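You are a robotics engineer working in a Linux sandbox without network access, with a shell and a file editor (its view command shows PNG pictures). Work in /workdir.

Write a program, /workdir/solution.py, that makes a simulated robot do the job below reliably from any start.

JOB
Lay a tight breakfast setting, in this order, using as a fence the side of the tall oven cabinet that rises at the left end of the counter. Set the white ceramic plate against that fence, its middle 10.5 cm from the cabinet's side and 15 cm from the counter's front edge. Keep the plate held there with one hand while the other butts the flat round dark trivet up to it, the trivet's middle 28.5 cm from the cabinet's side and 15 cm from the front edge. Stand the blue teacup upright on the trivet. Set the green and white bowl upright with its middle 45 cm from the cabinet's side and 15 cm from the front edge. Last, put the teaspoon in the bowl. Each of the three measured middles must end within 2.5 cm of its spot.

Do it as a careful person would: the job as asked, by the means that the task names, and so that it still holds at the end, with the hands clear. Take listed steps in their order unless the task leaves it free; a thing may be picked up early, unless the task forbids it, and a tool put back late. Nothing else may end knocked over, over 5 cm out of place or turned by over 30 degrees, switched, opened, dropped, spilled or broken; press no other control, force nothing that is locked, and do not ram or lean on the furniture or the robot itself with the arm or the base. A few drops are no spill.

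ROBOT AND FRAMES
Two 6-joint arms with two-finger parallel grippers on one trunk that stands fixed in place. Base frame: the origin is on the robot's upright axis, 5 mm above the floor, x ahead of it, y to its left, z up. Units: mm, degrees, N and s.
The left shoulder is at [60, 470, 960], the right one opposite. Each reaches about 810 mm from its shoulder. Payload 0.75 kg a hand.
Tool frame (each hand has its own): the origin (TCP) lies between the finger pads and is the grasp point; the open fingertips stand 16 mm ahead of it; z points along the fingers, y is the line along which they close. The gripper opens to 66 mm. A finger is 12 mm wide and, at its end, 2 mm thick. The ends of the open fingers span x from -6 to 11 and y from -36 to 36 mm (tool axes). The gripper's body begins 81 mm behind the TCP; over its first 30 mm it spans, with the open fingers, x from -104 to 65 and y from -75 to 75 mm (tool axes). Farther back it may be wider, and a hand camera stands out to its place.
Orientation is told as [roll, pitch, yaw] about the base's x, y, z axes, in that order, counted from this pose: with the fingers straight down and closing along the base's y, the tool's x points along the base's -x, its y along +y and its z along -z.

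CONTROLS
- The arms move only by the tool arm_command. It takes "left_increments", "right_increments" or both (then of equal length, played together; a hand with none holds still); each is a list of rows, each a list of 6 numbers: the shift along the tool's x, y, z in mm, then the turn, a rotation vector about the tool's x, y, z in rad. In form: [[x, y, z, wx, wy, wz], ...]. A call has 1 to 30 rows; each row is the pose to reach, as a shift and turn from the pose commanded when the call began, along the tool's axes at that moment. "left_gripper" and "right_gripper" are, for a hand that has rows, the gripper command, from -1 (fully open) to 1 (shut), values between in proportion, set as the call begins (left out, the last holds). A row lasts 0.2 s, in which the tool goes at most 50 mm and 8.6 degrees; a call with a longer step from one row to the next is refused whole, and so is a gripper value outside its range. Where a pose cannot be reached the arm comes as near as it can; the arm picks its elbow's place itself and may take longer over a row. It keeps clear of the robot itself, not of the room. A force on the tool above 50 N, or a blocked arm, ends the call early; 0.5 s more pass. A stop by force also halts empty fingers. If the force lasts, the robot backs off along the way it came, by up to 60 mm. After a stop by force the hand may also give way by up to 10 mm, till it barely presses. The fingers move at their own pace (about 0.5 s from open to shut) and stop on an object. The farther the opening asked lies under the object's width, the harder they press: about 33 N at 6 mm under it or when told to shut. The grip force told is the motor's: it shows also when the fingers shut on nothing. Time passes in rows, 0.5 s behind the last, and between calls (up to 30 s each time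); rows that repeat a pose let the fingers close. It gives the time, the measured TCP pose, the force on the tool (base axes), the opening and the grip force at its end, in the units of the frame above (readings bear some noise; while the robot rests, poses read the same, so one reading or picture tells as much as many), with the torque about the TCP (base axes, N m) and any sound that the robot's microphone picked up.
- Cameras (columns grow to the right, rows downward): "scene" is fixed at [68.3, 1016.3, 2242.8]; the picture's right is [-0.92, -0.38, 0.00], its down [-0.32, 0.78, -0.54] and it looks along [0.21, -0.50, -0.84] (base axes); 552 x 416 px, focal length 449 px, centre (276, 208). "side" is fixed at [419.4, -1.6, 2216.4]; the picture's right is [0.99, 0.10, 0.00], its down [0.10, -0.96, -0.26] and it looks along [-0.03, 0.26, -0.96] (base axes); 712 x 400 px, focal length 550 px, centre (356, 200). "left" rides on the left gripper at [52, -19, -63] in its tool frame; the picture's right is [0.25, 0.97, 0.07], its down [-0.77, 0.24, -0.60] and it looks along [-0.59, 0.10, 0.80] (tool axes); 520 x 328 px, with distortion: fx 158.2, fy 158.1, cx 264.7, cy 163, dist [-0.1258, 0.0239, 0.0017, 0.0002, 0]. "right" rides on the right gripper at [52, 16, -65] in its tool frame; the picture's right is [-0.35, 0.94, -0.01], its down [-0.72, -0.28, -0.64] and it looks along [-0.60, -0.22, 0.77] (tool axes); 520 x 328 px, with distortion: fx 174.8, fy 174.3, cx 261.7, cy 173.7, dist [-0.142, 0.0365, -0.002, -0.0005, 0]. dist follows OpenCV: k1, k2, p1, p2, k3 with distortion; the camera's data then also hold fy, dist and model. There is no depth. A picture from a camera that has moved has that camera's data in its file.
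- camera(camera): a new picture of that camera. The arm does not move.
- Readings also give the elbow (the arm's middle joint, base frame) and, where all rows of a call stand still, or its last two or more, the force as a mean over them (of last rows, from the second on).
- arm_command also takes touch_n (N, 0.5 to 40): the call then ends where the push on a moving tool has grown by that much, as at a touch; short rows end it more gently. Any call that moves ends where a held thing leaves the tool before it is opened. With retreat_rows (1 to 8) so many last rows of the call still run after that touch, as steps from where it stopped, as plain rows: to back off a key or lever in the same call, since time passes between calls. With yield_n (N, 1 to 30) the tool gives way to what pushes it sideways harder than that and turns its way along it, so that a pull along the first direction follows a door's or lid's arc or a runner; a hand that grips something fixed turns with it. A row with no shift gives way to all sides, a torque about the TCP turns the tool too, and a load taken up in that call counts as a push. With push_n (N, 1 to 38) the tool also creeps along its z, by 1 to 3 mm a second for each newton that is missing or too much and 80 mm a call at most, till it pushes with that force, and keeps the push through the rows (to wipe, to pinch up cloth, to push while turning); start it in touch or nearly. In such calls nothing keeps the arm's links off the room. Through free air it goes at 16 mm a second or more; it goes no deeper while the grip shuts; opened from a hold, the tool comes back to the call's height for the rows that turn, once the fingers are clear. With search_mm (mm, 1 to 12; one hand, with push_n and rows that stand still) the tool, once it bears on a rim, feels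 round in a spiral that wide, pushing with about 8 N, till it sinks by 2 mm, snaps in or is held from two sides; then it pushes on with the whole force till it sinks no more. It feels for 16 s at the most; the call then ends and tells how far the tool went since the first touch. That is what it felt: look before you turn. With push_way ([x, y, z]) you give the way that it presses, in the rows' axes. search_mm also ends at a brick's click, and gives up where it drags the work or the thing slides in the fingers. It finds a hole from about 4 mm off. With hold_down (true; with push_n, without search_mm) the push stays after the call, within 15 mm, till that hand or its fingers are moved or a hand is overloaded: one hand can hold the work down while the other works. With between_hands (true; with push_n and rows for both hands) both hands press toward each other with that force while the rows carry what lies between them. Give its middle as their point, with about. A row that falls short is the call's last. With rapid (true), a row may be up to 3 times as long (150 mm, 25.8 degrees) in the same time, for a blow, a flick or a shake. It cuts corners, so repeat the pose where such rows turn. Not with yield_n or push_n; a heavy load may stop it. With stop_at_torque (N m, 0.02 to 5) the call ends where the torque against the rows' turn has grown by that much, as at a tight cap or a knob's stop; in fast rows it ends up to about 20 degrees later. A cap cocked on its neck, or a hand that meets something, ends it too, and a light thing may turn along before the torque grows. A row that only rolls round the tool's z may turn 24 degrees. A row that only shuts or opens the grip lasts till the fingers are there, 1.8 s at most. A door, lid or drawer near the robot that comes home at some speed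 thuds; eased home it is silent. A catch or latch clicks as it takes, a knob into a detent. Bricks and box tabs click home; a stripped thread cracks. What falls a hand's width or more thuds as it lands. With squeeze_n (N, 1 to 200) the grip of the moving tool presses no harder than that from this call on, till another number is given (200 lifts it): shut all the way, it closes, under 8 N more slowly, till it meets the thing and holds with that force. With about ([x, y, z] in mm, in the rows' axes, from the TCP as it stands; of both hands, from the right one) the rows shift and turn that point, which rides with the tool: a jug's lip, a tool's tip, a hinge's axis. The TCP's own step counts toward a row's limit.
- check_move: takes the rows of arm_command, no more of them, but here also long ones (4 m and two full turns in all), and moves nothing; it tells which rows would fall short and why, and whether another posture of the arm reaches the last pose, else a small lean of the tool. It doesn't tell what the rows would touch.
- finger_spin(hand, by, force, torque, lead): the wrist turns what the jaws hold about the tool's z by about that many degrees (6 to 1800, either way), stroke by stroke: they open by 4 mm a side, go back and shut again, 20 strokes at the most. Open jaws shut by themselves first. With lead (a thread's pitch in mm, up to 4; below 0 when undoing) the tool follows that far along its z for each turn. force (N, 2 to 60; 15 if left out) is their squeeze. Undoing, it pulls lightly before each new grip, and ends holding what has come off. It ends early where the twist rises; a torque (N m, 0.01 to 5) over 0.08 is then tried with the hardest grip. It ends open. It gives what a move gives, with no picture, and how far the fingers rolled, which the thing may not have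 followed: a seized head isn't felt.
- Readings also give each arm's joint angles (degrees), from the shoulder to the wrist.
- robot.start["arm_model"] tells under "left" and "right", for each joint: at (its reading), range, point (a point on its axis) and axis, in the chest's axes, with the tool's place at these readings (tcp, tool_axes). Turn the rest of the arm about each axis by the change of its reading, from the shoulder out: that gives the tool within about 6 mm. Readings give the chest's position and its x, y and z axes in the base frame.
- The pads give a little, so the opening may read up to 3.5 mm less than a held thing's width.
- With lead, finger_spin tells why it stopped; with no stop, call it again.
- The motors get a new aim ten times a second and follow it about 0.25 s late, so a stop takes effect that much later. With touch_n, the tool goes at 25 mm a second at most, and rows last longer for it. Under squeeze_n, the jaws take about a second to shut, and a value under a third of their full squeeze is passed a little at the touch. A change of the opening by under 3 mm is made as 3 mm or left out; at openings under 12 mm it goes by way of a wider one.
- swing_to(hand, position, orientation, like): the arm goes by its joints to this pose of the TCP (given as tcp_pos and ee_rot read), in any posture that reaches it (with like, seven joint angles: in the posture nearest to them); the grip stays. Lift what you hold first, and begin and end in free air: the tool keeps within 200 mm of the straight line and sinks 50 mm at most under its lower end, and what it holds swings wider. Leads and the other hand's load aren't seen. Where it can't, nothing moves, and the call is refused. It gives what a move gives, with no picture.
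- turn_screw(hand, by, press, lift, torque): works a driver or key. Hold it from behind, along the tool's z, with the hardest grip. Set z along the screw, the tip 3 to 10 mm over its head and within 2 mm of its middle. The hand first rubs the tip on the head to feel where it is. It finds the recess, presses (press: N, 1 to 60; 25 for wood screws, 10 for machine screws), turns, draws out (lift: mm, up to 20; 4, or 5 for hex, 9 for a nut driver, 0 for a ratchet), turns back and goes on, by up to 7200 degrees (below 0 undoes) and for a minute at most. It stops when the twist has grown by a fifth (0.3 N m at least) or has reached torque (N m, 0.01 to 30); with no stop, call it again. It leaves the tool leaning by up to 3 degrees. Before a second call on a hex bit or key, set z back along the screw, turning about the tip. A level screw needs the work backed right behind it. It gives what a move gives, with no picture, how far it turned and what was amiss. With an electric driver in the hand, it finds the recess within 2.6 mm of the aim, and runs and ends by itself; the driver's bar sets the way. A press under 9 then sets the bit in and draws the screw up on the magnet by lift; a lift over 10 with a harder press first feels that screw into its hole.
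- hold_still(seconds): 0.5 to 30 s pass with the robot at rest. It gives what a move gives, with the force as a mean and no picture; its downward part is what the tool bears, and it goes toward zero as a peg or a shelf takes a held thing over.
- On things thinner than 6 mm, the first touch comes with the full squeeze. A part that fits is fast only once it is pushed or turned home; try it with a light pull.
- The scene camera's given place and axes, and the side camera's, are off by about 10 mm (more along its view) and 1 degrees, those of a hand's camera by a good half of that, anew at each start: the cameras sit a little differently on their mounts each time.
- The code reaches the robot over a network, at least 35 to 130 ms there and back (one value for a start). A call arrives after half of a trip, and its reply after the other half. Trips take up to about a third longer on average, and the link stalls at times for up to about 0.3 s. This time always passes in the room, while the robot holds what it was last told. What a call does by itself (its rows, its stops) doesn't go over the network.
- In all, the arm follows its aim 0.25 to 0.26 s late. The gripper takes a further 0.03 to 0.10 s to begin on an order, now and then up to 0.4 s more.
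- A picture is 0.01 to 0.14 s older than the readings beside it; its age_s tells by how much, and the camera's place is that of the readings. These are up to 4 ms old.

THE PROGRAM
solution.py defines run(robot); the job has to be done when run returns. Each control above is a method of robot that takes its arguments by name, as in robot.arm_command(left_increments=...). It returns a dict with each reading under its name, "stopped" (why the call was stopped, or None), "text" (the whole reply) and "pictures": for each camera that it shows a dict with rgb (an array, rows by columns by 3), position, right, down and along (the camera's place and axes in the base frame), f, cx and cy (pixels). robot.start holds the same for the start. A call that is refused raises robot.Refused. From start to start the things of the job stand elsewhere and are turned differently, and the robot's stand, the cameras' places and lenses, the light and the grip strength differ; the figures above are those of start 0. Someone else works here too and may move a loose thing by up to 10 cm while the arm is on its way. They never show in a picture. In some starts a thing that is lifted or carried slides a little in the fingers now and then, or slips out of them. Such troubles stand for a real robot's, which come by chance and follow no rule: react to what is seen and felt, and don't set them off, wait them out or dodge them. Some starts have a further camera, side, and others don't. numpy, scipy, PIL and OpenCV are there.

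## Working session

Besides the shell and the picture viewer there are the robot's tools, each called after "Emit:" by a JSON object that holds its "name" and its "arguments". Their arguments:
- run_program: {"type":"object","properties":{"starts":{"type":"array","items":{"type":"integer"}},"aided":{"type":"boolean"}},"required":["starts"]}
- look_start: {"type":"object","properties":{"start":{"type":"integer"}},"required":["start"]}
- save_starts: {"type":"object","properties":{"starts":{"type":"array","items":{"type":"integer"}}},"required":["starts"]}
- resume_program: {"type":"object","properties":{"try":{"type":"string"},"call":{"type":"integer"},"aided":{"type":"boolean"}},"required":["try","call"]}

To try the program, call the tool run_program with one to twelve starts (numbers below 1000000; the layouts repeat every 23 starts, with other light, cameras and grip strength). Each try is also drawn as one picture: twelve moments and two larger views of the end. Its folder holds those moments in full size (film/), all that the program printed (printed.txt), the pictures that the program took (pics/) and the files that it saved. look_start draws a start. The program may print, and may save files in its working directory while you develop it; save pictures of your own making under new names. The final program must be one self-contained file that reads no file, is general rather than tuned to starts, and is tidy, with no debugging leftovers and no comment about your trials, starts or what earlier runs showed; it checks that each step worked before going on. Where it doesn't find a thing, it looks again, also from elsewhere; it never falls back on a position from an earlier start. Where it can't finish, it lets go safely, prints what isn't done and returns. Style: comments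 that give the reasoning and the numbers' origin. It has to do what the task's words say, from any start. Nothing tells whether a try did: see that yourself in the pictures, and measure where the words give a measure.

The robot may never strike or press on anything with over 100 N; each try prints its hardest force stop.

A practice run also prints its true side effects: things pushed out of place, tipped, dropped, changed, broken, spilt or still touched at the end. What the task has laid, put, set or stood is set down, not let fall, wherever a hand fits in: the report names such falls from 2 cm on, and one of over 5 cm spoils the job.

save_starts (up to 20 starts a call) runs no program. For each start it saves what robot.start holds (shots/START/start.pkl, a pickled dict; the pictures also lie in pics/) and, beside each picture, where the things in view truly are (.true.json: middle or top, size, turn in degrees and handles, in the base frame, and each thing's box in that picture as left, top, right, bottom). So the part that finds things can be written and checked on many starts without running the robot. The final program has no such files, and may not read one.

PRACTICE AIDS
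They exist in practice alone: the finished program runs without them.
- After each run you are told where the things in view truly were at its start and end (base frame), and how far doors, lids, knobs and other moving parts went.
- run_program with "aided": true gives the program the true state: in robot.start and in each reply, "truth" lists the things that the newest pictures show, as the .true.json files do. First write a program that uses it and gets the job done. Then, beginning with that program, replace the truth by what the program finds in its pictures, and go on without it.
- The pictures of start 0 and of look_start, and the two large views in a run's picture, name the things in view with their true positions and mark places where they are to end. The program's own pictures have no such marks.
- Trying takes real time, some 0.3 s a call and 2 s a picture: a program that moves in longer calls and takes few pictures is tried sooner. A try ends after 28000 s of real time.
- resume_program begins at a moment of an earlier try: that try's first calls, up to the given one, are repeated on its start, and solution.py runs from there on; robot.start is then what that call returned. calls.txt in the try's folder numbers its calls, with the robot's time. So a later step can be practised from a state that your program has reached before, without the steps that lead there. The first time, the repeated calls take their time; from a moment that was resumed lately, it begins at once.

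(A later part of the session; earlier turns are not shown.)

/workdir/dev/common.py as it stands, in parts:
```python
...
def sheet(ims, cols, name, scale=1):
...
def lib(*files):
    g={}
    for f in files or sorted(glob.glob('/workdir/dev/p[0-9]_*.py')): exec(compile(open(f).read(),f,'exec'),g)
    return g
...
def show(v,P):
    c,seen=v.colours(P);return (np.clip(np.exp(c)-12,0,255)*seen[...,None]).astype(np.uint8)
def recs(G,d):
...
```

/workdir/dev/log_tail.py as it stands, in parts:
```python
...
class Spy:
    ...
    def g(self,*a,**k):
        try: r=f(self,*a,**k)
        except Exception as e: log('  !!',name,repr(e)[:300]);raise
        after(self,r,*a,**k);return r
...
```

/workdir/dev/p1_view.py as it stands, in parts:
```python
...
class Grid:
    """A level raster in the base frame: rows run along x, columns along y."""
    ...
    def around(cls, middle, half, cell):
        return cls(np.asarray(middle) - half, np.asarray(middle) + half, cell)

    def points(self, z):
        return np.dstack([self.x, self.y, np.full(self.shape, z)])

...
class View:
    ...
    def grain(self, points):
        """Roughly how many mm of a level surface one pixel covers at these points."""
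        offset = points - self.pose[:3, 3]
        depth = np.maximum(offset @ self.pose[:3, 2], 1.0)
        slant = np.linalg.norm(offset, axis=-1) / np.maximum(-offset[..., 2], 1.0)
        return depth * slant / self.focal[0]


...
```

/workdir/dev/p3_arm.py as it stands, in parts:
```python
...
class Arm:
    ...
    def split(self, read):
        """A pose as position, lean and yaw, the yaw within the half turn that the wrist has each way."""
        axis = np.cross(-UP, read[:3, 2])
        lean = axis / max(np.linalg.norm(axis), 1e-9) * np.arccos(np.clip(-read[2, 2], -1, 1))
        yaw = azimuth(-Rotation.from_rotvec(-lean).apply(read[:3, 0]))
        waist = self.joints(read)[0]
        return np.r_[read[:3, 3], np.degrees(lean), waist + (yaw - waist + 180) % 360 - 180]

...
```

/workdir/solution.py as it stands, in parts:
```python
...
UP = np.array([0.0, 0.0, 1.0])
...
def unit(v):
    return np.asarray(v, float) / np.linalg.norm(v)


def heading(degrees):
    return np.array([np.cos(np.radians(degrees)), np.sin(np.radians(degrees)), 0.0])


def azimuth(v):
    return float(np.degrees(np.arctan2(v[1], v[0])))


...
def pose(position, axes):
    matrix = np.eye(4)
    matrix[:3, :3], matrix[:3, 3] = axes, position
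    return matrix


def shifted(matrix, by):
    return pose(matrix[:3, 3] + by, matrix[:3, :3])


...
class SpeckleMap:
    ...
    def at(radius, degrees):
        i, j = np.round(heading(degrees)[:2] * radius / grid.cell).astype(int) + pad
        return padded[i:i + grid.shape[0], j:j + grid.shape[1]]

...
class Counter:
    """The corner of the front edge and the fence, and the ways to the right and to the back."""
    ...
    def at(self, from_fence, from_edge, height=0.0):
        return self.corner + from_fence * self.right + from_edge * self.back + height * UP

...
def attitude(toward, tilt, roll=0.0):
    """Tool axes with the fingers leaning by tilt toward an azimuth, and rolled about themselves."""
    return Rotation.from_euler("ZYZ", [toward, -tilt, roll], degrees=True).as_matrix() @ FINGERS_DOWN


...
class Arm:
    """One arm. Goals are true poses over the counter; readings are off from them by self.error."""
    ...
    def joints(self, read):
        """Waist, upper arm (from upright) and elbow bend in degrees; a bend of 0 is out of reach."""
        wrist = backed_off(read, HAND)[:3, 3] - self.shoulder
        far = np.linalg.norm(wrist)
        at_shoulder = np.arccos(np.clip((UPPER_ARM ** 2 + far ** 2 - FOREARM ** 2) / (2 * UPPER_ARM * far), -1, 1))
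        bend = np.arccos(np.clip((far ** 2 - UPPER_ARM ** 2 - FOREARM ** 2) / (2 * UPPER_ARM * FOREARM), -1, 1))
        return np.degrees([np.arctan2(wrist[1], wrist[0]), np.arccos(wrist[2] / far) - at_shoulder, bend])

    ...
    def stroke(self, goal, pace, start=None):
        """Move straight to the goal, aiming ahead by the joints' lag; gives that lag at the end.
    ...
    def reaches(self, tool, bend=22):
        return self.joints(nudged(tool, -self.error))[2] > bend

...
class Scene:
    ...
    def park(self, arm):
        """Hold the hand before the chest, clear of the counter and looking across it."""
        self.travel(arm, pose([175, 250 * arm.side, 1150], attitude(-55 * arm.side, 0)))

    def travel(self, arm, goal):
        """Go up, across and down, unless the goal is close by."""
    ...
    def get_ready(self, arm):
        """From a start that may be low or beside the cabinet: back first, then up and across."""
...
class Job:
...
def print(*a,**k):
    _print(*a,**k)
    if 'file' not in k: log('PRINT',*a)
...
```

```bash
cd /workdir/runs; ls 016_start15; sed -n 208,214p 016_start15/calls.txt | cut -c1-400; grep -n "" 016_start15/log.txt | sed -n '/plan.*right/,/#195/p' | cut -c1-170 | head -120
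```

```text
bare.png
calls.txt
film
film.png
log.txt
pics
printed.txt
rec.pkl
solution.py
208 314.0 s arm_command
209 316.2 s arm_command
210 317.3 s arm_command
211 319.2 s arm_command
212 321.1 s arm_command
213 322.2 s arm_command
214 324.4 s arm_command
52:  plan 15 right (array([564.,  55.,  16.]), array([-4.,  2.,  0., 64.])) (array([348., 132.,  17.]), array([20., -3.,  0., 82.]))
53:  plan 15 right (array([564.,  55.,  16.]), array([-4.,  2.,  0., 64.])) (array([348., 132.,  17.]), array([20., -3.,  0., 82.]))
54:   #72 mv r [557.  59. 165.] miss [ 1.  -0.8  0.3  0.1 -0.1  0. ] J [ 34  19   0  63   2 102 -30] o 65.9
55:   #73 mv r [557.  59. 106.] miss [ 0.3 -1.2 -3.2 -0.4  0.6 -0.2] J [ 34  19   0  75   2  90 -30] o 65.9
56:  locate right 154 [ 3.7  1.4 -1.6 -3.  -2.8 -0.1]
57:  find trivet OK 0.92 r75.0 [499.  96.   0.]  TRUE [487. 100.] z[-1. 11.] tilt 0 yaw -86.0
58:  plan 13 right (array([574.,  78.,  17.]), array([-15.,   2.,   0.,  82.])) (array([348., 132.,  17.]), array([20., -3.,  0., 82.]))
59:   #77 mv r [552.  83. 104.] miss [ 0.2  1.2 -1.   0.5  0.1 -0.2] J [ 37  29   0  59  -6 102 -46] o 65.9
60:  locate right 244 [ 5.1  2.1 -0.2 -2.8 -3.1 -0.3]
61:  find trivet OK 0.92 r72.0 [498.  99.   0.]  TRUE [487. 100.] z[-1. 11.] tilt 0 yaw -86.0
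62:  plan 11 right (array([570.,  83.,  17.]), array([-15.,   2.,   0.,  83.])) (array([345., 134.,  17.]), array([20., -3.,  0., 83.]))
63:   #81 grip r (66.0,) {} 65.9 [550.  85. 104.]
64:   #82 mv r [558.  86.  60.] miss [-1.8  1.4 -1.8  0.1  0.6  0. ] J [ 36  29   0  68  -6  94 -47] o 65.9
65:  locate right 342 [ 5.1  2.  -0.6 -2.9 -3.1  0.2]
66:  find trivet OK 0.77 r75.0 [499.  95.   0.]  TRUE [487. 100.] z[-1. 11.] tilt 0 yaw -86.0
67:   #86 mv r [571.  79.  15.] miss [ 0.1  2.7  3.1  0.5 -0.   0.4] J [ 35  28   0  77  -7  86 -47] o 65.9
68:   #87 mv r [571.  79.  20.] miss [-1.6  1.6 -1.3  0.1  0.5  0.3] J [ 35  28   0  77  -7  86 -47] o 65.9
69:   #88 mv r [530.  89.  20.] miss [ 0.3 -0.2  1.8 -0.4 -0.   0.3] J [ 37  31   0  72  -2  84 -46] o 65.9
70:   #89 mv r [489.  99.  20.] miss [ 1.2 -2.1  0.7 -0.7 -0.   0. ] J [ 38  34   0  66   3  82 -45] o 65.9
71:   #90 mv r [447. 109.  20.] miss [ 1.7 -8.3  1.8 -1.1  0.3 -1.1] J [ 39  36   0  62   8  79 -44] o 65.9
72:   #91 mv r [406. 119.  20.] miss [ 3.2 -7.1  3.2 -1.1  0.1 -1.1] J [ 40  40   0  56  12  76 -43] o 65.9
73:   #92 mv r [364. 129.  20.] miss [ 1.  -5.6  4.4 -1.  -0.5 -0.6] J [ 42  44   0  50  17  72 -43] o 65.9
74:  locate right 21 [ 5.1  2.  -0.6 -2.9 -3.1  0.2]
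75:  find trivet OK 0.51 r78.0 [284. 153.   0.]  TRUE [284. 144.] z[-1. 11.] tilt 0 yaw -82.0
76:   #96 mv r [355. 128.  20.] miss [ 5.  -9.1  4.1 -1.1 -0.8  0.2] J [ 43  46   0  47  15  73 -42] o 65.9
77:   #97 mv r [355. 128.  20.] miss [ 5.1 -8.7  4.3 -1.3 -0.7  0.8] J [ 43  46   0  46  15  74 -42] o 65.9
78:   #98 mv r [355. 128.  20.] miss [ 5.  -8.6  4.3 -1.3 -0.9  0.9] J [ 43  46   0  46  15  74 -42] o 65.9
79:   #99 mv r [375. 129.  36.] miss [ -7.8   5.4 -10.3  -0.9   0.9   0.5] J [ 43  44   0  50  15  74 -43] o 65.9
80:   #100 grip r (66.0,) {} 65.9 [369. 122.  26.]
81:   #101 mv r [378. 120.  73.] miss [-0.9 -1.8 -8.5 -0.7  0.8  0.2] J [ 42  42   0  45  15  81 -42] o 65.9
82:   #102 mv r [399. 115. 132.] miss [ 1.4  0.5 -1.6  0.1 -0.2  0.2] J [ 41  40   0  35  15  92 -40] o 65.9
83:   #103 grip r (66.0,) {} 65.9 [398. 116. 130.]
84:  locate right 190 [ 3.7  4.1 -5.3 -2.3 -2.5 -1.3]
85:  find trivet OK 0.90 r75.0 [289. 147.   0.]  TRUE [279. 145.] z[-1. 11.] tilt 0 yaw -83.0
86:  find plate OK 1.00 r103.0 [102. 152.   0.]  TRUE [102. 141.] z[-1. 24.] tilt 1 yaw -84.0
87:  plan 11 right (array([373., 129.,  17.]), array([15., -2.,  0., 83.])) (array([350., 134.,  17.]), array([25., -3.,  0., 83.]))
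88:  plan 11 right (array([373., 129.,  17.]), array([15., -2.,  0., 83.])) (array([350., 134.,  17.]), array([25., -3.,  0., 83.]))
89:   #107 mv r [396. 124. 104.] miss [ -2.9  -0.8 -13.2  -1.1   1.5   0.1] J [ 41  43   0  38  14  90 -43] o 65.9
90:  locate right 164 [ 3.6  3.7 -5.4 -2.3 -2.5 -1. ]
91:  find trivet OK 0.88 r75.0 [290. 146.   0.]  TRUE [279. 145.] z[-1. 11.] tilt 0 yaw -83.0
92:  plan 10 right (array([372., 125.,  17.]), array([15., -2.,  0., 81.])) (array([348., 131.,  17.]), array([20., -3.,  0., 81.]))
93:   #111 grip r (66.0,) {} 65.9 [397. 121.  89.]
94:   #112 mv r [384. 122.  60.] miss [-24.1  19.2  -3.5  -0.3   0.6   2.7] J [ 45  43   0  44  13  82 -40] o 65.9
95:   #113 mv r [384. 122.  60.] miss [  0.9   1.2 -12.1  -0.6   0.6   0. ] J [ 42  44   0  43  13  83 -40] o 65.9
96:   #114 mv r [384. 122.  60.] miss [ 1.8  1.9  3.5  0.3 -0.3 -0.1] J [ 42  44   0  42  13  83 -40] o 65.9
97:  locate right 165 [ 3.1  4.2 -5.6 -2.3 -2.7 -0.7]
98:  find trivet OK 0.69 r75.0 [289. 145.   0.]  TRUE [279. 145.] z[-1. 11.] tilt 0 yaw -83.0
99:   #118 mv r [372. 125.  15.] miss [-5.9  2.7  3.1 -0.7  0.1  0.1] J [ 44  46   0  46  12  78 -40] o 64.8
100:   #119 mv r [372. 125.  20.] miss [-4.8  3.5 -1.  -0.5  1.3 -0.7] J [ 43  47   0  44  13  79 -39] o 64.0
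101:   #120 mv r [367. 126.  20.] miss [-2.2 -2.9 -0.1 -0.4  0.7 -0.6] J [ 42  43   0  52  17  71 -42] o 65.3
102:  locate right 27 [ 2.1  3.7 -5.8 -1.5 -2.4 -0.3]
103:  find trivet OK 0.57 r78.0 [283. 152.   0.]  TRUE [279. 145.] z[-1. 11.] tilt 0 yaw -83.0
104:   #124 mv r [359. 121.  20.] miss [ 2.4 -7.  -0.9 -1.5  0.3 -1.6] J [ 43  44   0  49  15  73 -39] o 65.9
105:   #125 mv r [359. 121.  20.] miss [ 2.  -6.8 -1.6 -2.1 -0.2 -1.4] J [ 43  44   0  49  14  74 -39] o 65.9
106:   #126 mv r [359. 121.  20.] miss [ 2.1 -6.7 -1.6 -2.1 -0.2 -1.4] J [ 43  44   0  49  14  73 -39] o 65.9
107:   #127 mv r [378. 120.  31.] miss [-7.6  5.2 -0.1 -0.2  0.1  1.1] J [ 43  41   0  52  14  74 -40] o 65.9
108:   #128 grip r (66.0,) {} 65.9 [372. 113.  30.]
109:   #129 mv r [381. 111.  77.] miss [ 1.5 -3.5  2.   0.  -0.  -0.4] J [ 42  39   0  48  14  81 -39] o 65.9
110:   #130 mv r [406. 107. 145.] miss [ 1.3 -0.4  0.6 -0.  -0.2 -0.1] J [ 40  37   0  38  14  92 -37] o 65.9
111:   #131 grip r (66.0,) {} 65.9 [406. 108. 147.]
112:  locate right 180 [ 3.7  3.8 -4.8 -2.3 -2.5 -1.3]
113:  find trivet OK 0.99 r75.0 [290. 146.   0.]  TRUE [279. 145.] z[-1. 11.] tilt 0 yaw -83.0
114:  find plate OK 1.07 r101.0 [102. 150.   0.]  TRUE [101. 141.] z[ 0. 22.] tilt 1 yaw -84.0
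115:  plan 11 right (array([373., 127.,  17.]), array([15., -2.,  0., 83.])) (array([348., 133.,  17.]), array([20., -3.,  0., 83.]))
116:  plan 11 right (array([373., 127.,  17.]), array([15., -2.,  0., 83.])) (array([348., 133.,  17.]), array([20., -3.,  0., 83.]))
117:   #135 mv r [396. 122. 104.] miss [ -6.    4.7 -21.   -1.2   1.9   0.4] J [ 42  44   0  37  14  91 -41] o 65.9
118:  locate right 206 [ 3.6  4.  -5.3 -2.3 -2.5 -1. ]
119:  find trivet OK 0.81 r75.0 [291. 145.   0.]  TRUE [279. 145.] z[-1. 11.] tilt 0 yaw -83.0
120:  plan 10 right (array([373., 124.,  17.]), array([15., -2.,  0., 81.])) (array([348., 131.,  17.]), array([20., -3.,  0., 81.]))
121:   #139 grip r (66.0,) {} 65.9 [390. 117.  82.]
122:   #140 mv r [385. 121.  60.] miss [-11.1   8.5  -2.9  -0.6   0.8   1.6] J [ 43  43   0  44  13  83 -40] o 65.9
123:   #141 mv r [385. 121.  60.] miss [-2.6 -3.7 -0.5 -0.6  0.5 -0.1] J [ 42  42   0  45  13  82 -40] o 65.9
124:   #142 mv r [385. 121.  60.] miss [ 2.7 -0.2  9.8  0.8 -0.9 -0.1] J [ 42  42   0  44  13  82 -40] o 65.9
125:  locate right 193 [ 3.4  4.1 -5.4 -2.3 -2.7 -0.7]
126:  find trivet OK 0.71 r75.0 [289. 146.   0.]  TRUE [279. 145.] z[-1. 11.] tilt 0 yaw -83.0
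127:   #146 mv r [372. 125.  15.] miss [-12.2   4.3   3.5  -1.5   0.7   0. ] J [ 44  46   0  46  12  78 -38] o 64.8
128:   #147 mv r [372. 125.  20.] miss [-8.5  4.9 -0.8 -0.2  1.5 -0.6] J [ 44  46   0  45  14  78 -38] o 64.0
129:   #148 mv r [367. 126.  21.] miss [-0.7 -3.1 -0.5 -0.3  0.7 -0.2] J [ 42  43   0  52  17  71 -42] o 65.6
130:  locate right 28 [ 2.4  3.7 -6.3 -1.7 -2.4 -0.5]
131:  find trivet OK 0.57 r75.0 [281. 152.   0.]  TRUE [279. 145.] z[-1. 11.] tilt 0 yaw -83.0
132:   #152 mv r [362. 122.  21.] miss [-0.4  6.2  3.3  0.2 -0.7  0.5] J [ 43  44   0  48  16  72 -41] o 65.9
133:   #153 mv r [362. 122.  21.] miss [ 1.8 -1.1  1.4  0.2 -0.  -0.3] J [ 42  44   0  50  17  72 -41] o 65.9
134:   #154 mv r [375. 121.  34.] miss [ 3.3 -4.1 -1.1 -0.3  0.  -0.6] J [ 41  41   0  53  17  72 -42] o 65.9
135:   #155 grip r (66.0,) {} 65.9 [379. 124.  33.]
136:   #156 mv r [389. 121.  79.] miss [ 1.9 -5.7 -1.1 -0.2  0.6 -0.5] J [ 40  38   0  49  17  79 -40] o 65.9
137:   #157 mv r [418. 118. 144.] miss [ 0.1 -0.2 -1.4 -0.1 -0.1 -0. ] J [ 38  36   0  41  17  90 -39] o 65.9
138:   #158 grip r (66.0,) {} 65.9 [419. 118. 143.]
139:  locate right 195 [ 3.4  3.6 -5.6 -2.4 -2.4 -1.2]
140:  find trivet OK 0.95 r75.0 [289. 148.   0.]  TRUE [276. 147.] z[-1. 11.] tilt 0 yaw -84.0
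141:  find plate OK 1.08 r101.0 [102. 150.   0.]  TRUE [101. 141.] z[ 0. 22.] tilt 1 yaw -84.0
142:  plan 14 right (array([375., 134.,  17.]), array([20., -1.,  0., 87.])) (array([350., 138.,  17.]), array([25., -1.,  0., 87.]))
143:  plan 14 right (array([375., 134.,  17.]), array([20., -1.,  0., 87.])) (array([350., 138.,  17.]), array([25., -1.,  0., 87.]))
144:   #162 mv r [406. 130. 102.] miss [  0.6  -1.7 -19.1  -1.5   1.5  -0.6] J [ 38  41   0  44  18  85 -49] o 65.9
145:  locate right 203 [ 3.5  3.8 -6.6 -2.5 -2.5 -0.8]
146:  find trivet OK 0.85 r78.0 [288. 149.   0.]  TRUE [276. 147.] z[-1. 11.] tilt 0 yaw -84.0
147:  plan 15 right (array([378., 145.,  17.]), array([20.,  1., -0., 92.])) (array([352., 133.,  17.]), array([20., -2.,  0., 83.]))
148:   #166 grip r (66.0,) {} 65.9 [407. 130.  81.]
149:   #167 mv r [393. 144.  59.] miss [ 1.5 -0.9 -5.7 -0.5  0.4 -0.5] J [ 38  47   0  38  20  84 -54] o 65.9
150:   #168 mv r [393. 144.  59.] miss [ 0.3  0.  -6.1 -0.2  0.4 -0.2] J [ 38  47   0  39  20  84 -55] o 65.9
151:   #169 mv r [393. 144.  59.] miss [ 0.4  1.1  2.2  0.1 -0.   0.1] J [ 38  47   0  37  20  85 -55] o 65.9
152:  locate right 139 [ 3.7  4.5 -7.2 -2.6 -2.5 -0.8]
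153:  find trivet OK 0.78 r75.0 [287. 148.   0.]  TRUE [276. 147.] z[-1. 11.] tilt 0 yaw -84.0
154:   #173 mv r [377. 143.  15.] miss [-19.8  18.3   9.9   0.   -0.4   2.5] J [ 42  48   0  42  20  78 -56] o 65.3
155:   #174 mv r [377. 143.  24.] miss [-3.3  2.8 -4.9 -0.3  0.5  0.4] J [ 40  49   0  41  20  79 -55] o 65.9
156:   #175 mv r [371. 129.  24.] miss [-25.4  20.3   1.6  -0.4   0.4   3.5] J [ 44  43   0  50  18  73 -46] o 65.9
157:  locate right 46 [ 2.3  4.7 -7.4 -2.1 -2.8 -0.1]
158:  find trivet OK 0.66 r75.0 [284. 149.   0.]  TRUE [271. 148.] z[-1. 11.] tilt 0 yaw -85.0
159:   #179 mv r [340. 104.  24.] miss [-10.2   7.4   3.5  -0.2  -0.4   1. ] J [ 46  44   0  48  17  74 -44] o 65.9
160:   #180 mv r [340. 104.  24.] miss [-5.7  4.7  4.   0.6  0.1  0.9] J [ 46  44   0  48  18  74 -45] o 65.6
161:   #181 mv r [340. 104.  24.] miss [-4.1  3.8  4.1  0.6  0.1  0.8] J [ 45  44   0  48  18  74 -45] o 65.3
162:   #182 mv r [347.  98.  40.] miss [ 8.8 -8.5 -0.5 -0.2  0.1 -1.4] J [ 44  41   0  51  18  74 -46] o 65.9
163:   #183 grip r (66.0,) {} 65.9 [357. 106.  40.]
164:   #184 mv r [367. 105.  86.] miss [ 9.3 -8.9 -0.8 -0.  -0.  -1.1] J [ 41  40   0  46  18  81 -44] o 65.9
165:   #185 mv r [401. 109. 151.] miss [ 2.1 -3.1 -0.5 -0.  -0.2 -0.3] J [ 39  37   0  37  18  92 -43] o 65.9
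166:   #186 grip r (66.0,) {} 65.9 [404. 111. 150.]
167:  locate right 201 [ 3.7  4.  -5.7 -2.3 -2.4 -1.4]
168:  find trivet OK 0.93 r75.0 [282. 150.   0.]  TRUE [270. 148.] z[-1. 11.] tilt 0 yaw -84.0
169:  find plate OK 1.08 r101.0 [101. 150.   0.]  TRUE [101. 141.] z[ 0. 22.] tilt 1 yaw -84.0
170:   #190 grip l (26,) {} 25.9 [139.  45.  37.]
171:   #191 mv l [144.  24.  58.] miss [ 1.7  1.6  5.1 -0.4 -0.7  0.3] J [ 65   8   0 112 -54  67  19] o 25.9
```

```bash
cd /workdir/runs; echo 3; grep "find spoon\|PRINT\|plan\|grip r (0\|grip r (14" 016_start3/log.txt | sed -n '/find spoon/,$p' | tail -n +12 | cut -c1-150 | head -60; echo 18; grep "find spoon" 016_start18/log.txt | head -4; echo 11;  grep -B12 "spoon is not between the fingers\.$" 016_start11/log.txt | cut -c1-170
```

```text
3
   #164 grip r (0,) {'squeeze': 32} 9.4 [708.   9.  61.]
  plan 41 right (array([492., 291.,  17.]), array([ 10., -11.,   0.,  57.])) (array([430., 172.,  64.]), array([ 23., -33.,   0.,  41.]))
  find spoon OK 0.48 r75.0 [489. 293.   0.] 52 TRUE [506. 294.] z[ 0. 14.] tilt 0 yaw -130.0
  plan 42 right (array([486., 295.,  17.]), array([ 10., -11.,   0.,  52.])) (array([428., 168.,  64.]), array([ 30., -28.,   0.,  52.]))
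  find spoon OK 0.35 r65.0 [484. 311.   0.] -172 TRUE [506. 294.] z[ 0. 14.] tilt 0 yaw -130.0
PRINT Setback: the spoon is no longer seen where it was.
  plan 34 right (array([488., 300.,  17.]), array([ 10., -11.,   0.,   7.])) (array([458., 123.,  61.]), array([ 5., 20., -0.,  5.]))
  find spoon OK 0.52 r75.0 [492. 291.   0.] 52 TRUE [506. 294.] z[ 0. 14.] tilt 0 yaw -130.0
  plan 47 right (array([488., 293.,  17.]), array([ 10., -11.,   0.,  52.])) (array([428., 168.,  64.]), array([ 30., -28.,   0.,  52.]))
  find spoon OK 0.37 r75.0 [493. 288.   0.] 52 TRUE [506. 294.] z[ 0. 14.] tilt 0 yaw -130.0
  plan 38 right (array([490., 290.,  17.]), array([ 10., -11.,   0.,  52.])) (array([428., 168.,  64.]), array([ 30., -28.,   0.,  52.]))
  find spoon OK 0.41 r65.0 [477. 296.   0.] 40 TRUE [506. 294.] z[ 0. 14.] tilt 0 yaw -130.0
PRINT Setback: the spoon is no longer seen where it was.
  plan 58 right (array([474., 298.,  17.]), array([ 10., -11.,   0.,  40.])) (array([438., 166.,  59.]), array([ 26., -31.,   0.,  40.]))
  find spoon OK 0.36 r75.0 [468. 301.   0.] 48 TRUE [506. 294.] z[ 0. 14.] tilt 0 yaw -130.0
  plan 78 right (array([466., 302.,  17.]), array([  13.,  -15.,    0., -131.])) (array([425., 150.,  63.]), array([ 46.,  -1.,   0., -87.]))
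  find spoon OK 0.39 r75.0 [472. 306.   0.] 44 TRUE [506. 294.] z[ 0. 14.] tilt 0 yaw -130.0
  plan 76 right (array([470., 308.,  17.]), array([ 17., -10.,   0.,  43.])) (array([436., 175.,  63.]), array([ 27., -37.,   0.,  29.]))
  find spoon OK 0.54 r75.0 [487. 295.   0.] 52 TRUE [506. 294.] z[ 0. 14.] tilt 0 yaw -130.0
  plan 46 right (array([484., 297.,  17.]), array([ 10., -11.,   0.,  52.])) (array([428., 168.,  64.]), array([ 30., -28.,   0.,  52.]))
  find spoon OK 0.36 r65.0 [473. 298.   0.] 40 TRUE [506. 294.] z[ 0. 14.] tilt 0 yaw -130.0
PRINT Setback: the spoon is no longer seen where it was.
  plan 80 right (array([472., 300.,  17.]), array([ 13., -15.,   0.,  40.])) (array([618., 102.,  17.]), array([ 13., -15.,   0.,  40.]))
  find spoon OK 0.40 r75.0 [472. 300.   0.] 48 TRUE [506. 294.] z[ 0. 14.] tilt 0 yaw -130.0
  plan 76 right (array([455., 314.,  17.]), array([ 22., -13.,   0.,  47.])) (array([417., 180.,  71.]), array([ 41., -29.,   0.,  48.]))
  find spoon OK 0.46 r75.0 [491. 290.   0.] 52 TRUE [506. 294.] z[ 0. 14.] tilt 0 yaw -130.0
PRINT Setback: the spoon is no longer seen where it was.
  plan 42 right (array([487., 292.,  17.]), array([ 10., -11.,   0.,  52.])) (array([428., 168.,  64.]), array([ 30., -28.,   0.,  52.]))
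  find spoon OK 0.45 r75.0 [495. 288.   0.] 52 TRUE [506. 294.] z[ 0. 14.] tilt 0 yaw -130.0
  plan 38 right (array([491., 290.,  17.]), array([ 10., -11.,   0.,  52.])) (array([428., 168.,  64.]), array([ 30., -28.,   0.,  52.]))
  find spoon OK 0.42 r65.0 [477. 295.   0.] 40 TRUE [506. 294.] z[ 0. 14.] tilt 0 yaw -130.0
PRINT Setback: the spoon is no longer seen where it was.
  plan 58 right (array([474., 298.,  17.]), array([ 10., -11.,   0.,  40.])) (array([438., 166.,  59.]), array([ 26., -31.,   0.,  40.]))
  find spoon OK 0.38 r75.0 [469. 301.   0.] 48 TRUE [506. 294.] z[ 0. 14.] tilt 0 yaw -130.0
  plan 78 right (array([467., 302.,  17.]), array([  13.,  -15.,    0., -131.])) (array([425., 150.,  63.]), array([ 46.,  -1.,   0., -87.]))
  find spoon OK 0.39 r75.0 [465. 311.   0.] 42 TRUE [506. 294.] z[ 0. 14.] tilt 0 yaw -130.0
  plan 81 right (array([462., 312.,  17.]), array([  7., -19.,   0.,  43.])) (array([431., 171.,  63.]), array([ 24., -38.,   0.,  41.]))
  find spoon NO 0.31 r65.0 [442. 323.   0.] -136 TRUE [506. 294.] z[ 0. 14.] tilt 0 yaw -130.0
  plan 9 right (array([519., 233., 165.]), array([ 15., -26.,   0.,  30.])) (array([519., 233., 165.]), array([ 15., -26.,   0.,  30.]))
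  find spoon OK 0.41 r70.0 [483. 293.   0.] 42 TRUE [506. 294.] z[ 0. 14.] tilt 0 yaw -130.0
  plan 49 right (array([480., 295.,  17.]), array([ 10., -11.,   0.,  42.])) (array([434., 169.,  62.]), array([ 27., -31.,   0.,  42.]))
  find spoon OK 0.43 r75.0 [481. 296.   0.] 50 TRUE [506. 294.] z[ 0. 14.] tilt 0 yaw -130.0
  find spoon NO 0.31 r70.0 [475. 297.   0.] 48 TRUE [506. 294.] z[ 0. 14.] tilt 0 yaw -130.0
PRINT Setback: the spoon is no longer seen where it was.
  plan 49 right (array([477., 298.,  17.]), array([ 10., -11.,   0.,  50.])) (array([428., 169.,  64.]), array([ 29., -28.,   0.,  50.]))
  find spoon OK 0.38 r75.0 [489. 291.   0.] 52 TRUE [506. 294.] z[ 0. 14.] tilt 0 yaw -130.0
  plan 40 right (array([486., 292.,  17.]), array([ 10., -11.,   0.,  52.])) (array([428., 168.,  64.]), array([ 30., -28.,   0.,  52.]))
  find spoon OK 0.37 r70.0 [496. 287.   0.] 52 TRUE [506. 294.] z[ 0. 14.] tilt 0 yaw -130.0
   #317 grip r (14,) {} 15.1 [490. 283.  16.]
   #320 grip r (0,) {'squeeze': 32} 5.5 [490. 298.  17.]
PRINT Setback: the right arm's move was stopped.
  find spoon OK 0.52 r65.0 [420. 298.   0.] -168 TRUE [430. 288.] z[-4. 19.] tilt 176 yaw -163.0
  plan inf
  plan 9 right (array([480., 224., 165.]), array([ 17., -25.,   0.,  34.])) (array([480., 224., 165.]), array([ 17., -25.,   0.,  34.]))
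  find spoon OK 0.72 r65.0 [420. 299.   0.] -166 TRUE [430. 288.] z[-4. 19.] tilt 176 yaw -163.0
PRINT Setback: no hand can get at the spoon.
  plan 110 right (array([428., 289.,  14.]), array([34., -6.,  0., 10.])) (array([465., 124.,  59.]), array([28., 22., -0.,  1.]))
  find spoon OK 0.64 r65.0 [420. 301.   0.] -166 TRUE [430. 288.] z[-4. 19.] tilt 176 yaw -163.0
  plan 103 right (array([428., 291.,  14.]), array([34., -6.,  0., 10.])) (array([465., 124.,  59.]), array([28., 22., -0.,  1.]))
  find spoon OK 0.55 r65.0 [422. 291.   0.] -162 TRUE [430. 288.] z[-4. 19.] tilt 176 yaw -163.0
18
  find spoon NO 0.25 r75.0 [690. 253.   0.] -72 TRUE [628. 280.] z[ 0. 15.] tilt 0 yaw -178.0
  find spoon OK 0.34 r75.0 [184. 101.   0.] -52 TRUE [628. 280.] z[ 0. 15.] tilt 0 yaw -178.0
  find spoon OK 0.33 r65.0 [167.  88.   0.] -52 TRUE [628. 280.] z[ 0. 15.] tilt 0 yaw -178.0
  find spoon OK 0.38 r70.0 [165.  86.   0.] -52 TRUE [628. 280.] z[ 0. 15.] tilt 0 yaw -178.0
11
  find spoon OK 0.44 r65.0 [533. 223.   0.] 138 TRUE [466. 173.] z[ 2. 97.] tilt 34 yaw 148.0
  plan 33 right (array([516., 202.,  16.]), array([  9.,  -5.,   0., 138.])) (array([415., 168.,  69.]), array([ 20., -22.,   0.,  61.]))
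   #268 grip r (30,) {} 29.8 [539. 203. 104.]
   #269 mv r [523. 197.  60.] miss [ 1.2 -3.3  1.7 -0.2  0.1 -0.1] J [  37   46    0   35    4   88 -102] o 29.8
   #270 mv r [523. 197.  60.] miss [ 0.2 -1.6 -0.  -0.2  0.3  0. ] J [  37   46    0   35    4   88 -101] o 29.8
  locate right 222 [ 5.1 -0.5 -1.  -0.3  0.3 -0.5]
  find spoon OK 0.61 r65.0 [531. 217.   0.] 134 TRUE [463. 170.] z[ 2. 97.] tilt 34 yaw 148.0
   #274 mv r [513. 197.  17.] miss [-3.5 -2.3  2.5 -0.4  0.8  0.2] J [  38   48    0   40    4   83 -101] o 29.8
   #275 grip r (14,) {} 14.7 [515. 193.  18.]
   #276 mv r [513. 197.  13.] miss [-3.6 -2.2  5.  -0.7  0.8  0.1] J [  38   48    0   40    4   83 -101] o 15.0
   #277 mv r [511. 200.   8.] miss [-3.8 -1.5  9.8 -0.1  0.3 -0.1] J [  38   49    0   39    4   83 -100] o 15.7
   #278 grip r (0,) {'squeeze': 32} 0.0 [512. 197.  17.]
PRINT Setback: the spoon is not between the fingers.
```

```bash
cd /workdir/dev; cat > t34.py <<'E'
from common import *
import sys
G=lib();globals().update(G)
ims=[]
for a in sys.argv[1:]:
    d,ks=a.split(':');R=[r for r in recs(G,d) if r['name']=='spoon']
    for k in map(int,ks.split(',')):
        r=R[k];c=np.array(r['truth']['teaspoon']['centre']);g=Grid.around(c,125,1.0)
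        vs=sorted(r['views'],key=lambda v:v.grain(c))[:3]
        for v in vs: ims.append(show(v,g.points(r['z']+6))[::-1,::-1].copy())
        ims+= [ims[-1]*0]*(3-len(vs))
sheet(ims,6,'o.png')
E
python3 t34.py 016_start3:0,1,2,5 016_start18:0,1 016_start11:4,5; grep -c "find spoon" ../runs/016_start11/log.txt;  grep "find spoon" ../runs/016_start11/log.txt | cut -c1-100
```

```text
17
  find spoon NO 0.26 r65.0 [393. 208.   0.] -152 TRUE [618. 295.] z[ 0. 15.] tilt 0 yaw 116.0
  find spoon OK 0.38 r65.0 [458. 108.   0.] -110 TRUE [618. 295.] z[ 0. 15.] tilt 0 yaw 116.0
  find spoon NO 0.31 r65.0 [472. -15.   0.] 96 TRUE [618. 295.] z[ 0. 15.] tilt 0 yaw 116.0
  find spoon NO 0.27 r65.0 [428. -13.   0.] -94 TRUE [618. 295.] z[ 0. 15.] tilt 0 yaw 116.0
  find spoon OK 0.54 r75.0 [611. 292.   0.] -66 TRUE [618. 295.] z[ 0. 15.] tilt 0 yaw 116.0
  find spoon OK 0.92 r75.0 [613. 294.   0.] -64 TRUE [618. 295.] z[ 0. 15.] tilt 0 yaw 116.0
  find spoon OK 0.79 r75.0 [613. 295.   0.] -64 TRUE [618. 295.] z[ 0. 15.] tilt 0 yaw 116.0
  find spoon OK 1.00 r0.0 [454. 150.   0.]  TRUE [474. 171.] z[ 2. 97.] tilt 34 yaw 149.0
  find spoon OK 0.46 r75.0 [478. 253.   0.] -60 TRUE [474. 171.] z[ 2. 97.] tilt 34 yaw 149.0
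  find spoon NO 0.29 r65.0 [519. 209.   0.] 140 TRUE [466. 173.] z[ 2. 97.] tilt 34 yaw 148.0
  find spoon OK 0.42 r65.0 [542. 235.   0.] 142 TRUE [466. 173.] z[ 2. 97.] tilt 34 yaw 148.0
  find spoon OK 0.44 r65.0 [533. 223.   0.] 138 TRUE [466. 173.] z[ 2. 97.] tilt 34 yaw 148.0
  find spoon OK 0.61 r65.0 [531. 217.   0.] 134 TRUE [463. 170.] z[ 2. 97.] tilt 34 yaw 148.0
  find spoon OK 1.00 r0.0 [448. 152.  -0.]  TRUE [442. 156.] z[ 1. 97.] tilt 34 yaw 153.0
  find spoon NO 0.30 r75.0 [374. 165.   0.] 150 TRUE [442. 156.] z[ 1. 97.] tilt 34 yaw 153.0
  find spoon OK 1.00 r0.0 [428. 133.  -0.]  TRUE [442. 156.] z[ 1. 97.] tilt 34 yaw 153.0
  find spoon OK 0.58 r65.0 [436. 114.   0.] -122 TRUE [458. 174.] z[ 2. 96.] tilt 33 yaw 150.0
```

View /workdir/dev/o.png

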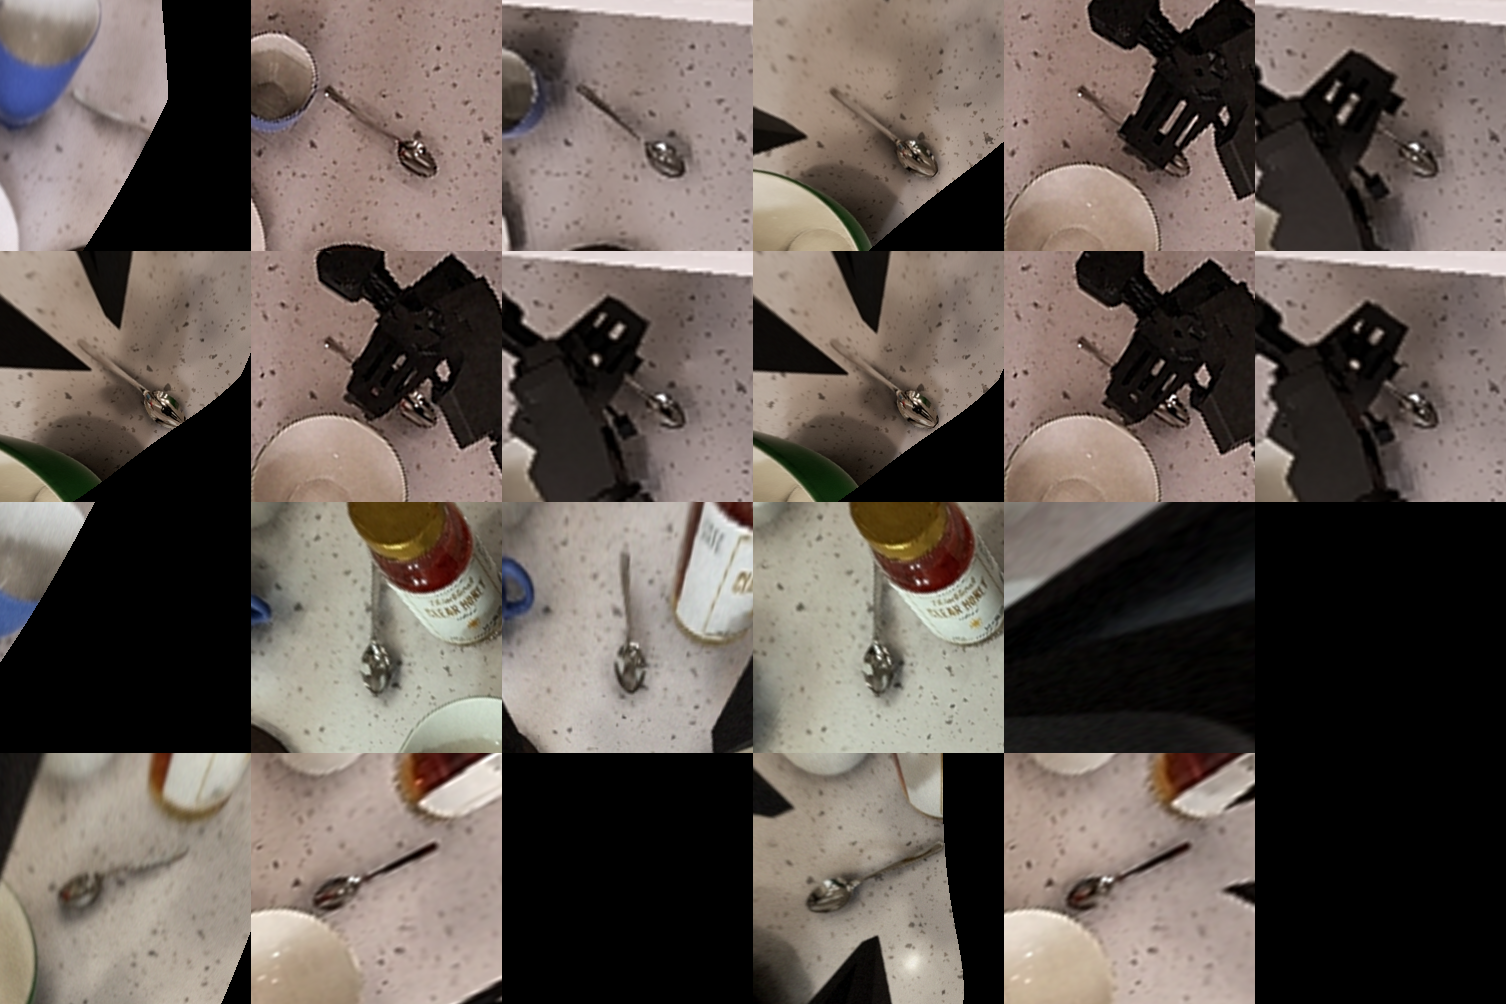

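```bash
cd /workdir/runs; grep -B9 -A3 "!! stroke" 016_start3/log.txt | cut -c1-170; grep -h "HELD" 01[456]_*/log.txt | sed 's/.*HELD//' | cut -c1-70; grep -h "left the\|leaves\|no longer held\|slip" 01[0-5]_*/printed.txt | cut -c1-250 | head
```

```text
   #310 mv r [494. 284.  60.] miss [-4.9 -2.6 -0.8 -0.5  1.2 -0.1] J [ 27  45   0  38   5  84 -25] o 29.9
   #311 mv r [494. 284.  60.] miss [ 0.7  1.2 17.6  0.9 -1.3  0. ] J [ 27  45   0  35   5  85 -25] o 29.9
  locate right 251 [-5.8 -2.7  2.9 -0.9 -2.  -0.1]
  find spoon OK 0.37 r70.0 [496. 287.   0.] 52 TRUE [506. 294.] z[ 0. 14.] tilt 0 yaw -130.0
   #316 mv r [492. 289.  16.] miss [-4.1  0.3  1.3 -0.2  1.   0.1] J [ 27  47   0  43   5  77 -26] o 30.2
   #317 grip r (14,) {} 15.1 [490. 283.  16.]
   #318 mv r [492. 289.  14.] miss [-5.9  2.6  2.3  0.1  1.2  0.4] J [ 28  47   0  44   6  77 -26] o 14.8
   #319 mv r [494. 295.  12.] miss [ 1.6  4.2  5.2  0.7 -0.6  0.4] J [ 27  49   0  40   6  77 -26] o 14.3
   #320 grip r (0,) {'squeeze': 32} 5.5 [490. 298.  17.]
  !! stroke Setback("the right arm's move was stopped")
PRINT Setback: the right arm's move was stopped.
   #322 grip r (30,) {} 29.9 [496. 286. 141.]
   #323 mv r [505. 274. 186.] miss [-4.2 -0.3 10.3  0.2 -0.3  0.2] J [ 27  35   0  34   6  86 -25] o 29.9
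--
   #343 mv r [454. 289.  51.] miss [ 3.1  2.5  0.7  0.2 -0.6  0.1] J [22 49  0 38 32 75  8] o 29.9
   #344 mv r [454. 289.  51.] miss [-1.   0.6 -6.6 -0.3  1.  -0. ] J [22 49  0 39 32 76  9] o 29.9
  locate right 390 [-8.  -2.4  0.4 -1.3 -1.8 -0.4]
  find spoon OK 0.55 r65.0 [422. 291.   0.] -162 TRUE [430. 288.] z[-4. 19.] tilt 176 yaw -163.0
   #349 mv r [430. 282.  20.] miss [-2.7 -6.7  2.6 -0.2  0.8 -0.3] J [24 49  0 43 32 71  8] o 29.9
   #350 grip r (14,) {} 14.0 [436. 280.  19.]
   #351 mv r [430. 282.  11.] miss [-1.1 -4.8  7.2 -0.1  0.7 -0. ] J [24 50  0 43 32 70  8] o 14.0
   #352 mv r [425. 282.   5.] miss [ 2.6 -5.3 13.3  0.4 -0.2 -0.5] J [25 51  0 41 32 70  9] o 14.0
   #353 grip r (0,) {'squeeze': 32} 2.1 [424. 285.  16.]
  !! stroke Setback("the right arm's move was stopped")
PRINT Setback: the right arm's move was stopped.
   #355 grip r (30,) {} 29.9 [428. 282.  43.]
   #356 mv r [446. 279.  85.] miss [-0.2 -1.4  3.5  0.3 -0.6 -0.1] J [23 44  0 42 32 74 10] o 29.9
 TRUE [271. 150.] z[27. 92.] tilt 1 yaw 93.0
 TRUE [460. 160.] z[ 91. 172.] tilt 62 yaw 134.0
 TRUE [276. 150.] z[ 8. 75.] tilt 3 yaw 63.0
 TRUE [451. 151.] z[ 77. 153.] tilt 26 yaw -128.0
 TRUE [302. 153.] z[19. 90.] tilt 3 yaw 105.0
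 TRUE [451. 109.] z[ 71. 161.] tilt 32 yaw -14.0
 TRUE [293. 154.] z[25. 88.] tilt 1 yaw -110.0
 TRUE [425. 131.] z[ 64. 149.] tilt 30 yaw -60.0
 TRUE [288. 159.] z[24. 87.] tilt 1 yaw -145.0
 TRUE [443. 168.] z[ 70. 158.] tilt 31 yaw -150.0
 TRUE [278. 153.] z[17. 82.] tilt 1 yaw -129.0
 TRUE [474. 170.] z[ 80. 159.] tilt 27 yaw 147.0
 TRUE [276. 161.] z[-10.  83.] tilt 14 yaw 45.0
 TRUE [446. 120.] z[ 70. 154.] tilt 33 yaw -16.0
 TRUE [273. 147.] z[19. 86.] tilt 2 yaw -96.0
 TRUE [271. 156.] z[ 2. 82.] tilt 10 yaw 59.0
 TRUE [430. 181.] z[ 72. 149.] tilt 34 yaw -138.0
```

```bash
cd /workdir/dev; cat > exp_tail.py <<'E'


import pickle
def run(robot):
    job=Job(robot);S=job.scene;D=[]
    t={x['name']:x for x in (robot.start['truth']['things'] if isinstance(robot.start['truth'],dict) else robot.start['truth'])}
    c=t['back counter']; k=c['size'][0]/600; U=heading(c['yaw']);V=np.cross(UP,U)
    C=Counter(np.array(c['top'])-340*k*U-250*k*V,U,V);S.map.z=C.corner[2]
    for a in job.arms: S.get_ready(a)
    rng=np.random.default_rng(0);last={}
    take=Arm.take
    def tk(s,r): last.update(r);take(s,r)
    Arm.take=tk
    for a in (job.right,job.left):
        def rec(kind,goal,pace):
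            b=a.joints(a.read);ab=a.joints(a.aim);a.stops=0;t0=last['time']
            try: e=a.stroke(goal,pace)
            except Setback: print('stop',last['stopped'][:90],a.joints(a.read).round());return
            j=a.joints(a.read);f=last[a.name+'_force'];dt=last['time']-t0;read=a.read
            a.take(robot.hold_still(seconds=1))
            D.append(dict(arm=a.name,kind=kind,pace=pace,before=b,aim0=ab,aim=a.joints(a.aim),goal=a.joints(goal),after=j,later=a.joints(a.read),exp=e,force=f,dt=dt,A=a.aim,G=goal,R=read,J=last[a.name+'_joint angles']))
        n=0
        for _ in range(600):
            p=C.at(rng.uniform(250,560),rng.uniform(20,200),rng.uniform(115,165))
            g=pose(p,attitude(azimuth(p-a.shoulder),rng.uniform(0,50)))
            if not a.reaches(g,28): continue
            if not n: S.travel(a,g)
            n+=1;rec('big',g,rng.choice([12,32]))
            for size in (25,8,4):
                h=shifted(g,size*unit(rng.normal(size=3)))
                if a.reaches(h,20): rec(size,h,rng.choice([5,9]));g=h
            if n==20: break
        S.park(a)
    pickle.dump(D,open('D.pkl','wb'))
E
cat p[0-9]_*.py exp_tail.py > ../solution.py
```

```text
(no output)
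```

Emit:
{"name": "run_program", "arguments": {"starts": [15,3,4], "aided": true}}

```text
start 15: the program ran to its end; ended at 642 s after 332 calls; force stops 0; side effects: none; picture: runs/017_start15/film.png
truly, at the start (base frame, mm): side plate middle [488.0, 36.0, 915.0], turned -86.0 degrees; back counter top [590.0, 3.0, 905.0], turned -86.0 degrees; round trivet middle [451.0, -154.0, 910.0], turned -86.0 degrees; teacup middle [665.0, -52.0, 936.0], turned 71.0 degrees; cereal bowl middle [441.0, -348.0, 939.0], turned 81.0 degrees; teaspoon middle [681.0, -201.0, 912.0], turned 140.0 degrees; oven temperature dial middle [300.0, 448.0, 933.0], turned to 0.0 degrees (shut 0.0, open 280.0); microwave timer dial middle [301.0, 512.0, 1306.0], turned to 0.0 degrees (shut 0.0, open 300.0); microwave door middle [303.0, 810.0, 1299.0], turned to 0.0 degrees (shut 0.0, open 95.0); oven light button middle [264.0, 1054.0, 919.0], slid to -0.0 (shut 0.0, open 2.0); lid middle [688.0, -368.0, 1016.0], turned -62.0 degrees
truly, at the end (base frame, mm): side plate middle [488.0, 36.0, 915.0], turned -86.0 degrees; back counter top [590.0, 3.0, 905.0], turned -86.0 degrees; round trivet middle [451.0, -154.0, 910.0], turned -86.0 degrees; teacup middle [665.0, -52.0, 936.0], turned 71.0 degrees; cereal bowl middle [441.0, -348.0, 939.0], turned 81.0 degrees; teaspoon middle [681.0, -201.0, 912.0], turned 140.0 degrees; oven temperature dial middle [300.0, 448.0, 933.0], turned to 0.0 degrees (shut 0.0, open 280.0); microwave timer dial middle [301.0, 512.0, 1306.0], turned to 0.0 degrees (shut 0.0, open 300.0)
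truly, parts that move: oven temperature dial turns from 0 (shut) to 280 (open) degrees: 0 at the start, 0 to 0 on the way, 0 at the end; microwave timer dial turns from 0 (shut) to 300 (open) degrees: 0 at the start, 0 to 0 on the way, 0 at the end; microwave door turns from 0 (shut) to 95 (open) degrees: 0 at the start, 0 to 0 on the way, 0 at the end; oven light button slides from 0 (shut) to 2 (open) mm: -0 at the start, -0 to -0 on the way, -0 at the end; first back drawer slides from 0 (shut) to 380 (open) mm: 63.9 at the start, 63.9 to 63.9 on the way, 63.9 at the end; second back drawer slides from 0 (shut) to 380 (open) mm: 0 at the start, 0 to 0 on the way, 0 at the end

start 3: the program ran to its end; ended at 611 s after 333 calls; force stops 0; side effects: none; picture: runs/017_start3/film.png
truly, at the start (base frame, mm): side plate middle [462.0, 35.0, 917.0], turned -95.0 degrees; back counter top [559.0, -13.0, 907.0], turned -95.0 degrees; round trivet middle [397.0, -148.0, 911.0], turned -95.0 degrees; teacup middle [624.0, -58.0, 938.0], turned 58.0 degrees; cereal bowl middle [351.0, -408.0, 941.0], turned 77.0 degrees; teaspoon middle [588.0, -182.0, 914.0], turned -130.0 degrees; microwave stop button middle [362.0, 562.0, 1233.0], slid to -0.0 (shut 0.0, open 2.0); microwave door middle [398.0, 828.0, 1300.0], turned to 0.0 degrees (shut 0.0, open 95.0); oven temperature dial middle [340.0, 471.0, 935.0], turned to 0.0 degrees (shut 0.0, open 280.0); lid middle [655.0, -375.0, 1032.0], turned -35.0 degrees
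truly, at the end (base frame, mm): side plate middle [462.0, 35.0, 917.0], turned -95.0 degrees; back counter top [559.0, -13.0, 907.0], turned -95.0 degrees; round trivet middle [397.0, -148.0, 911.0], turned -95.0 degrees; teacup middle [624.0, -58.0, 938.0], turned 58.0 degrees; cereal bowl middle [351.0, -408.0, 941.0], turned 77.0 degrees; teaspoon middle [588.0, -182.0, 914.0], turned -130.0 degrees; oven temperature dial middle [340.0, 471.0, 935.0], turned to 0.0 degrees (shut 0.0, open 280.0); microwave stop button middle [362.0, 562.0, 1233.0], slid to -0.0 (shut 0.0, open 2.0)
truly, parts that move: microwave stop button slides from 0 (shut) to 2 (open) mm: -0 at the start, -0 to -0 on the way, -0 at the end; microwave door turns from 0 (shut) to 95 (open) degrees: 0 at the start, 0 to 0 on the way, 0 at the end; oven temperature dial turns from 0 (shut) to 280 (open) degrees: 0 at the start, 0 to 0 on the way, 0 at the end; first back drawer slides from 0 (shut) to 380 (open) mm: 68.8 at the start, 68.8 to 68.8 on the way, 68.8 at the end; second back drawer slides from 0 (shut) to 380 (open) mm: 0 at the start, 0 to 0 on the way, 0 at the end

start 4: the program ran to its end; ended at 600 s after 324 calls; force stops 0; side effects: none; picture: runs/017_start4/film.png
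truly, at the start (base frame, mm): side plate middle [490.0, 63.0, 918.0], turned -84.0 degrees; back counter top [594.0, 34.0, 908.0], turned -84.0 degrees; round trivet middle [461.0, -129.0, 913.0], turned -84.0 degrees; teacup middle [611.0, -80.0, 939.0], turned -104.0 degrees; cereal bowl middle [477.0, -329.0, 940.0], turned -81.0 degrees; teaspoon middle [657.0, -257.0, 915.0], turned -158.0 degrees; oven temperature dial middle [288.0, 468.0, 936.0], turned to 0.0 degrees (shut 0.0, open 280.0)
truly, at the end (base frame, mm): side plate middle [490.0, 63.0, 918.0], turned -84.0 degrees; back counter top [594.0, 34.0, 908.0], turned -84.0 degrees; round trivet middle [461.0, -129.0, 913.0], turned -84.0 degrees; teacup middle [611.0, -80.0, 939.0], turned -104.0 degrees; cereal bowl middle [477.0, -329.0, 940.0], turned -81.0 degrees; teaspoon middle [657.0, -257.0, 915.0], turned -158.0 degrees; oven temperature dial middle [288.0, 468.0, 936.0], turned to 0.0 degrees (shut 0.0, open 280.0)
truly, parts that move: oven temperature dial turns from 0 (shut) to 280 (open) degrees: 0 at the start, 0 to 0 on the way, 0 at the end; first back drawer slides from 0 (shut) to 380 (open) mm: 0 at the start, 0 to 0 on the way, 0 at the end; second back drawer slides from 0 (shut) to 380 (open) mm: 0 at the start, 0 to 0 on the way, 0 at the end
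```

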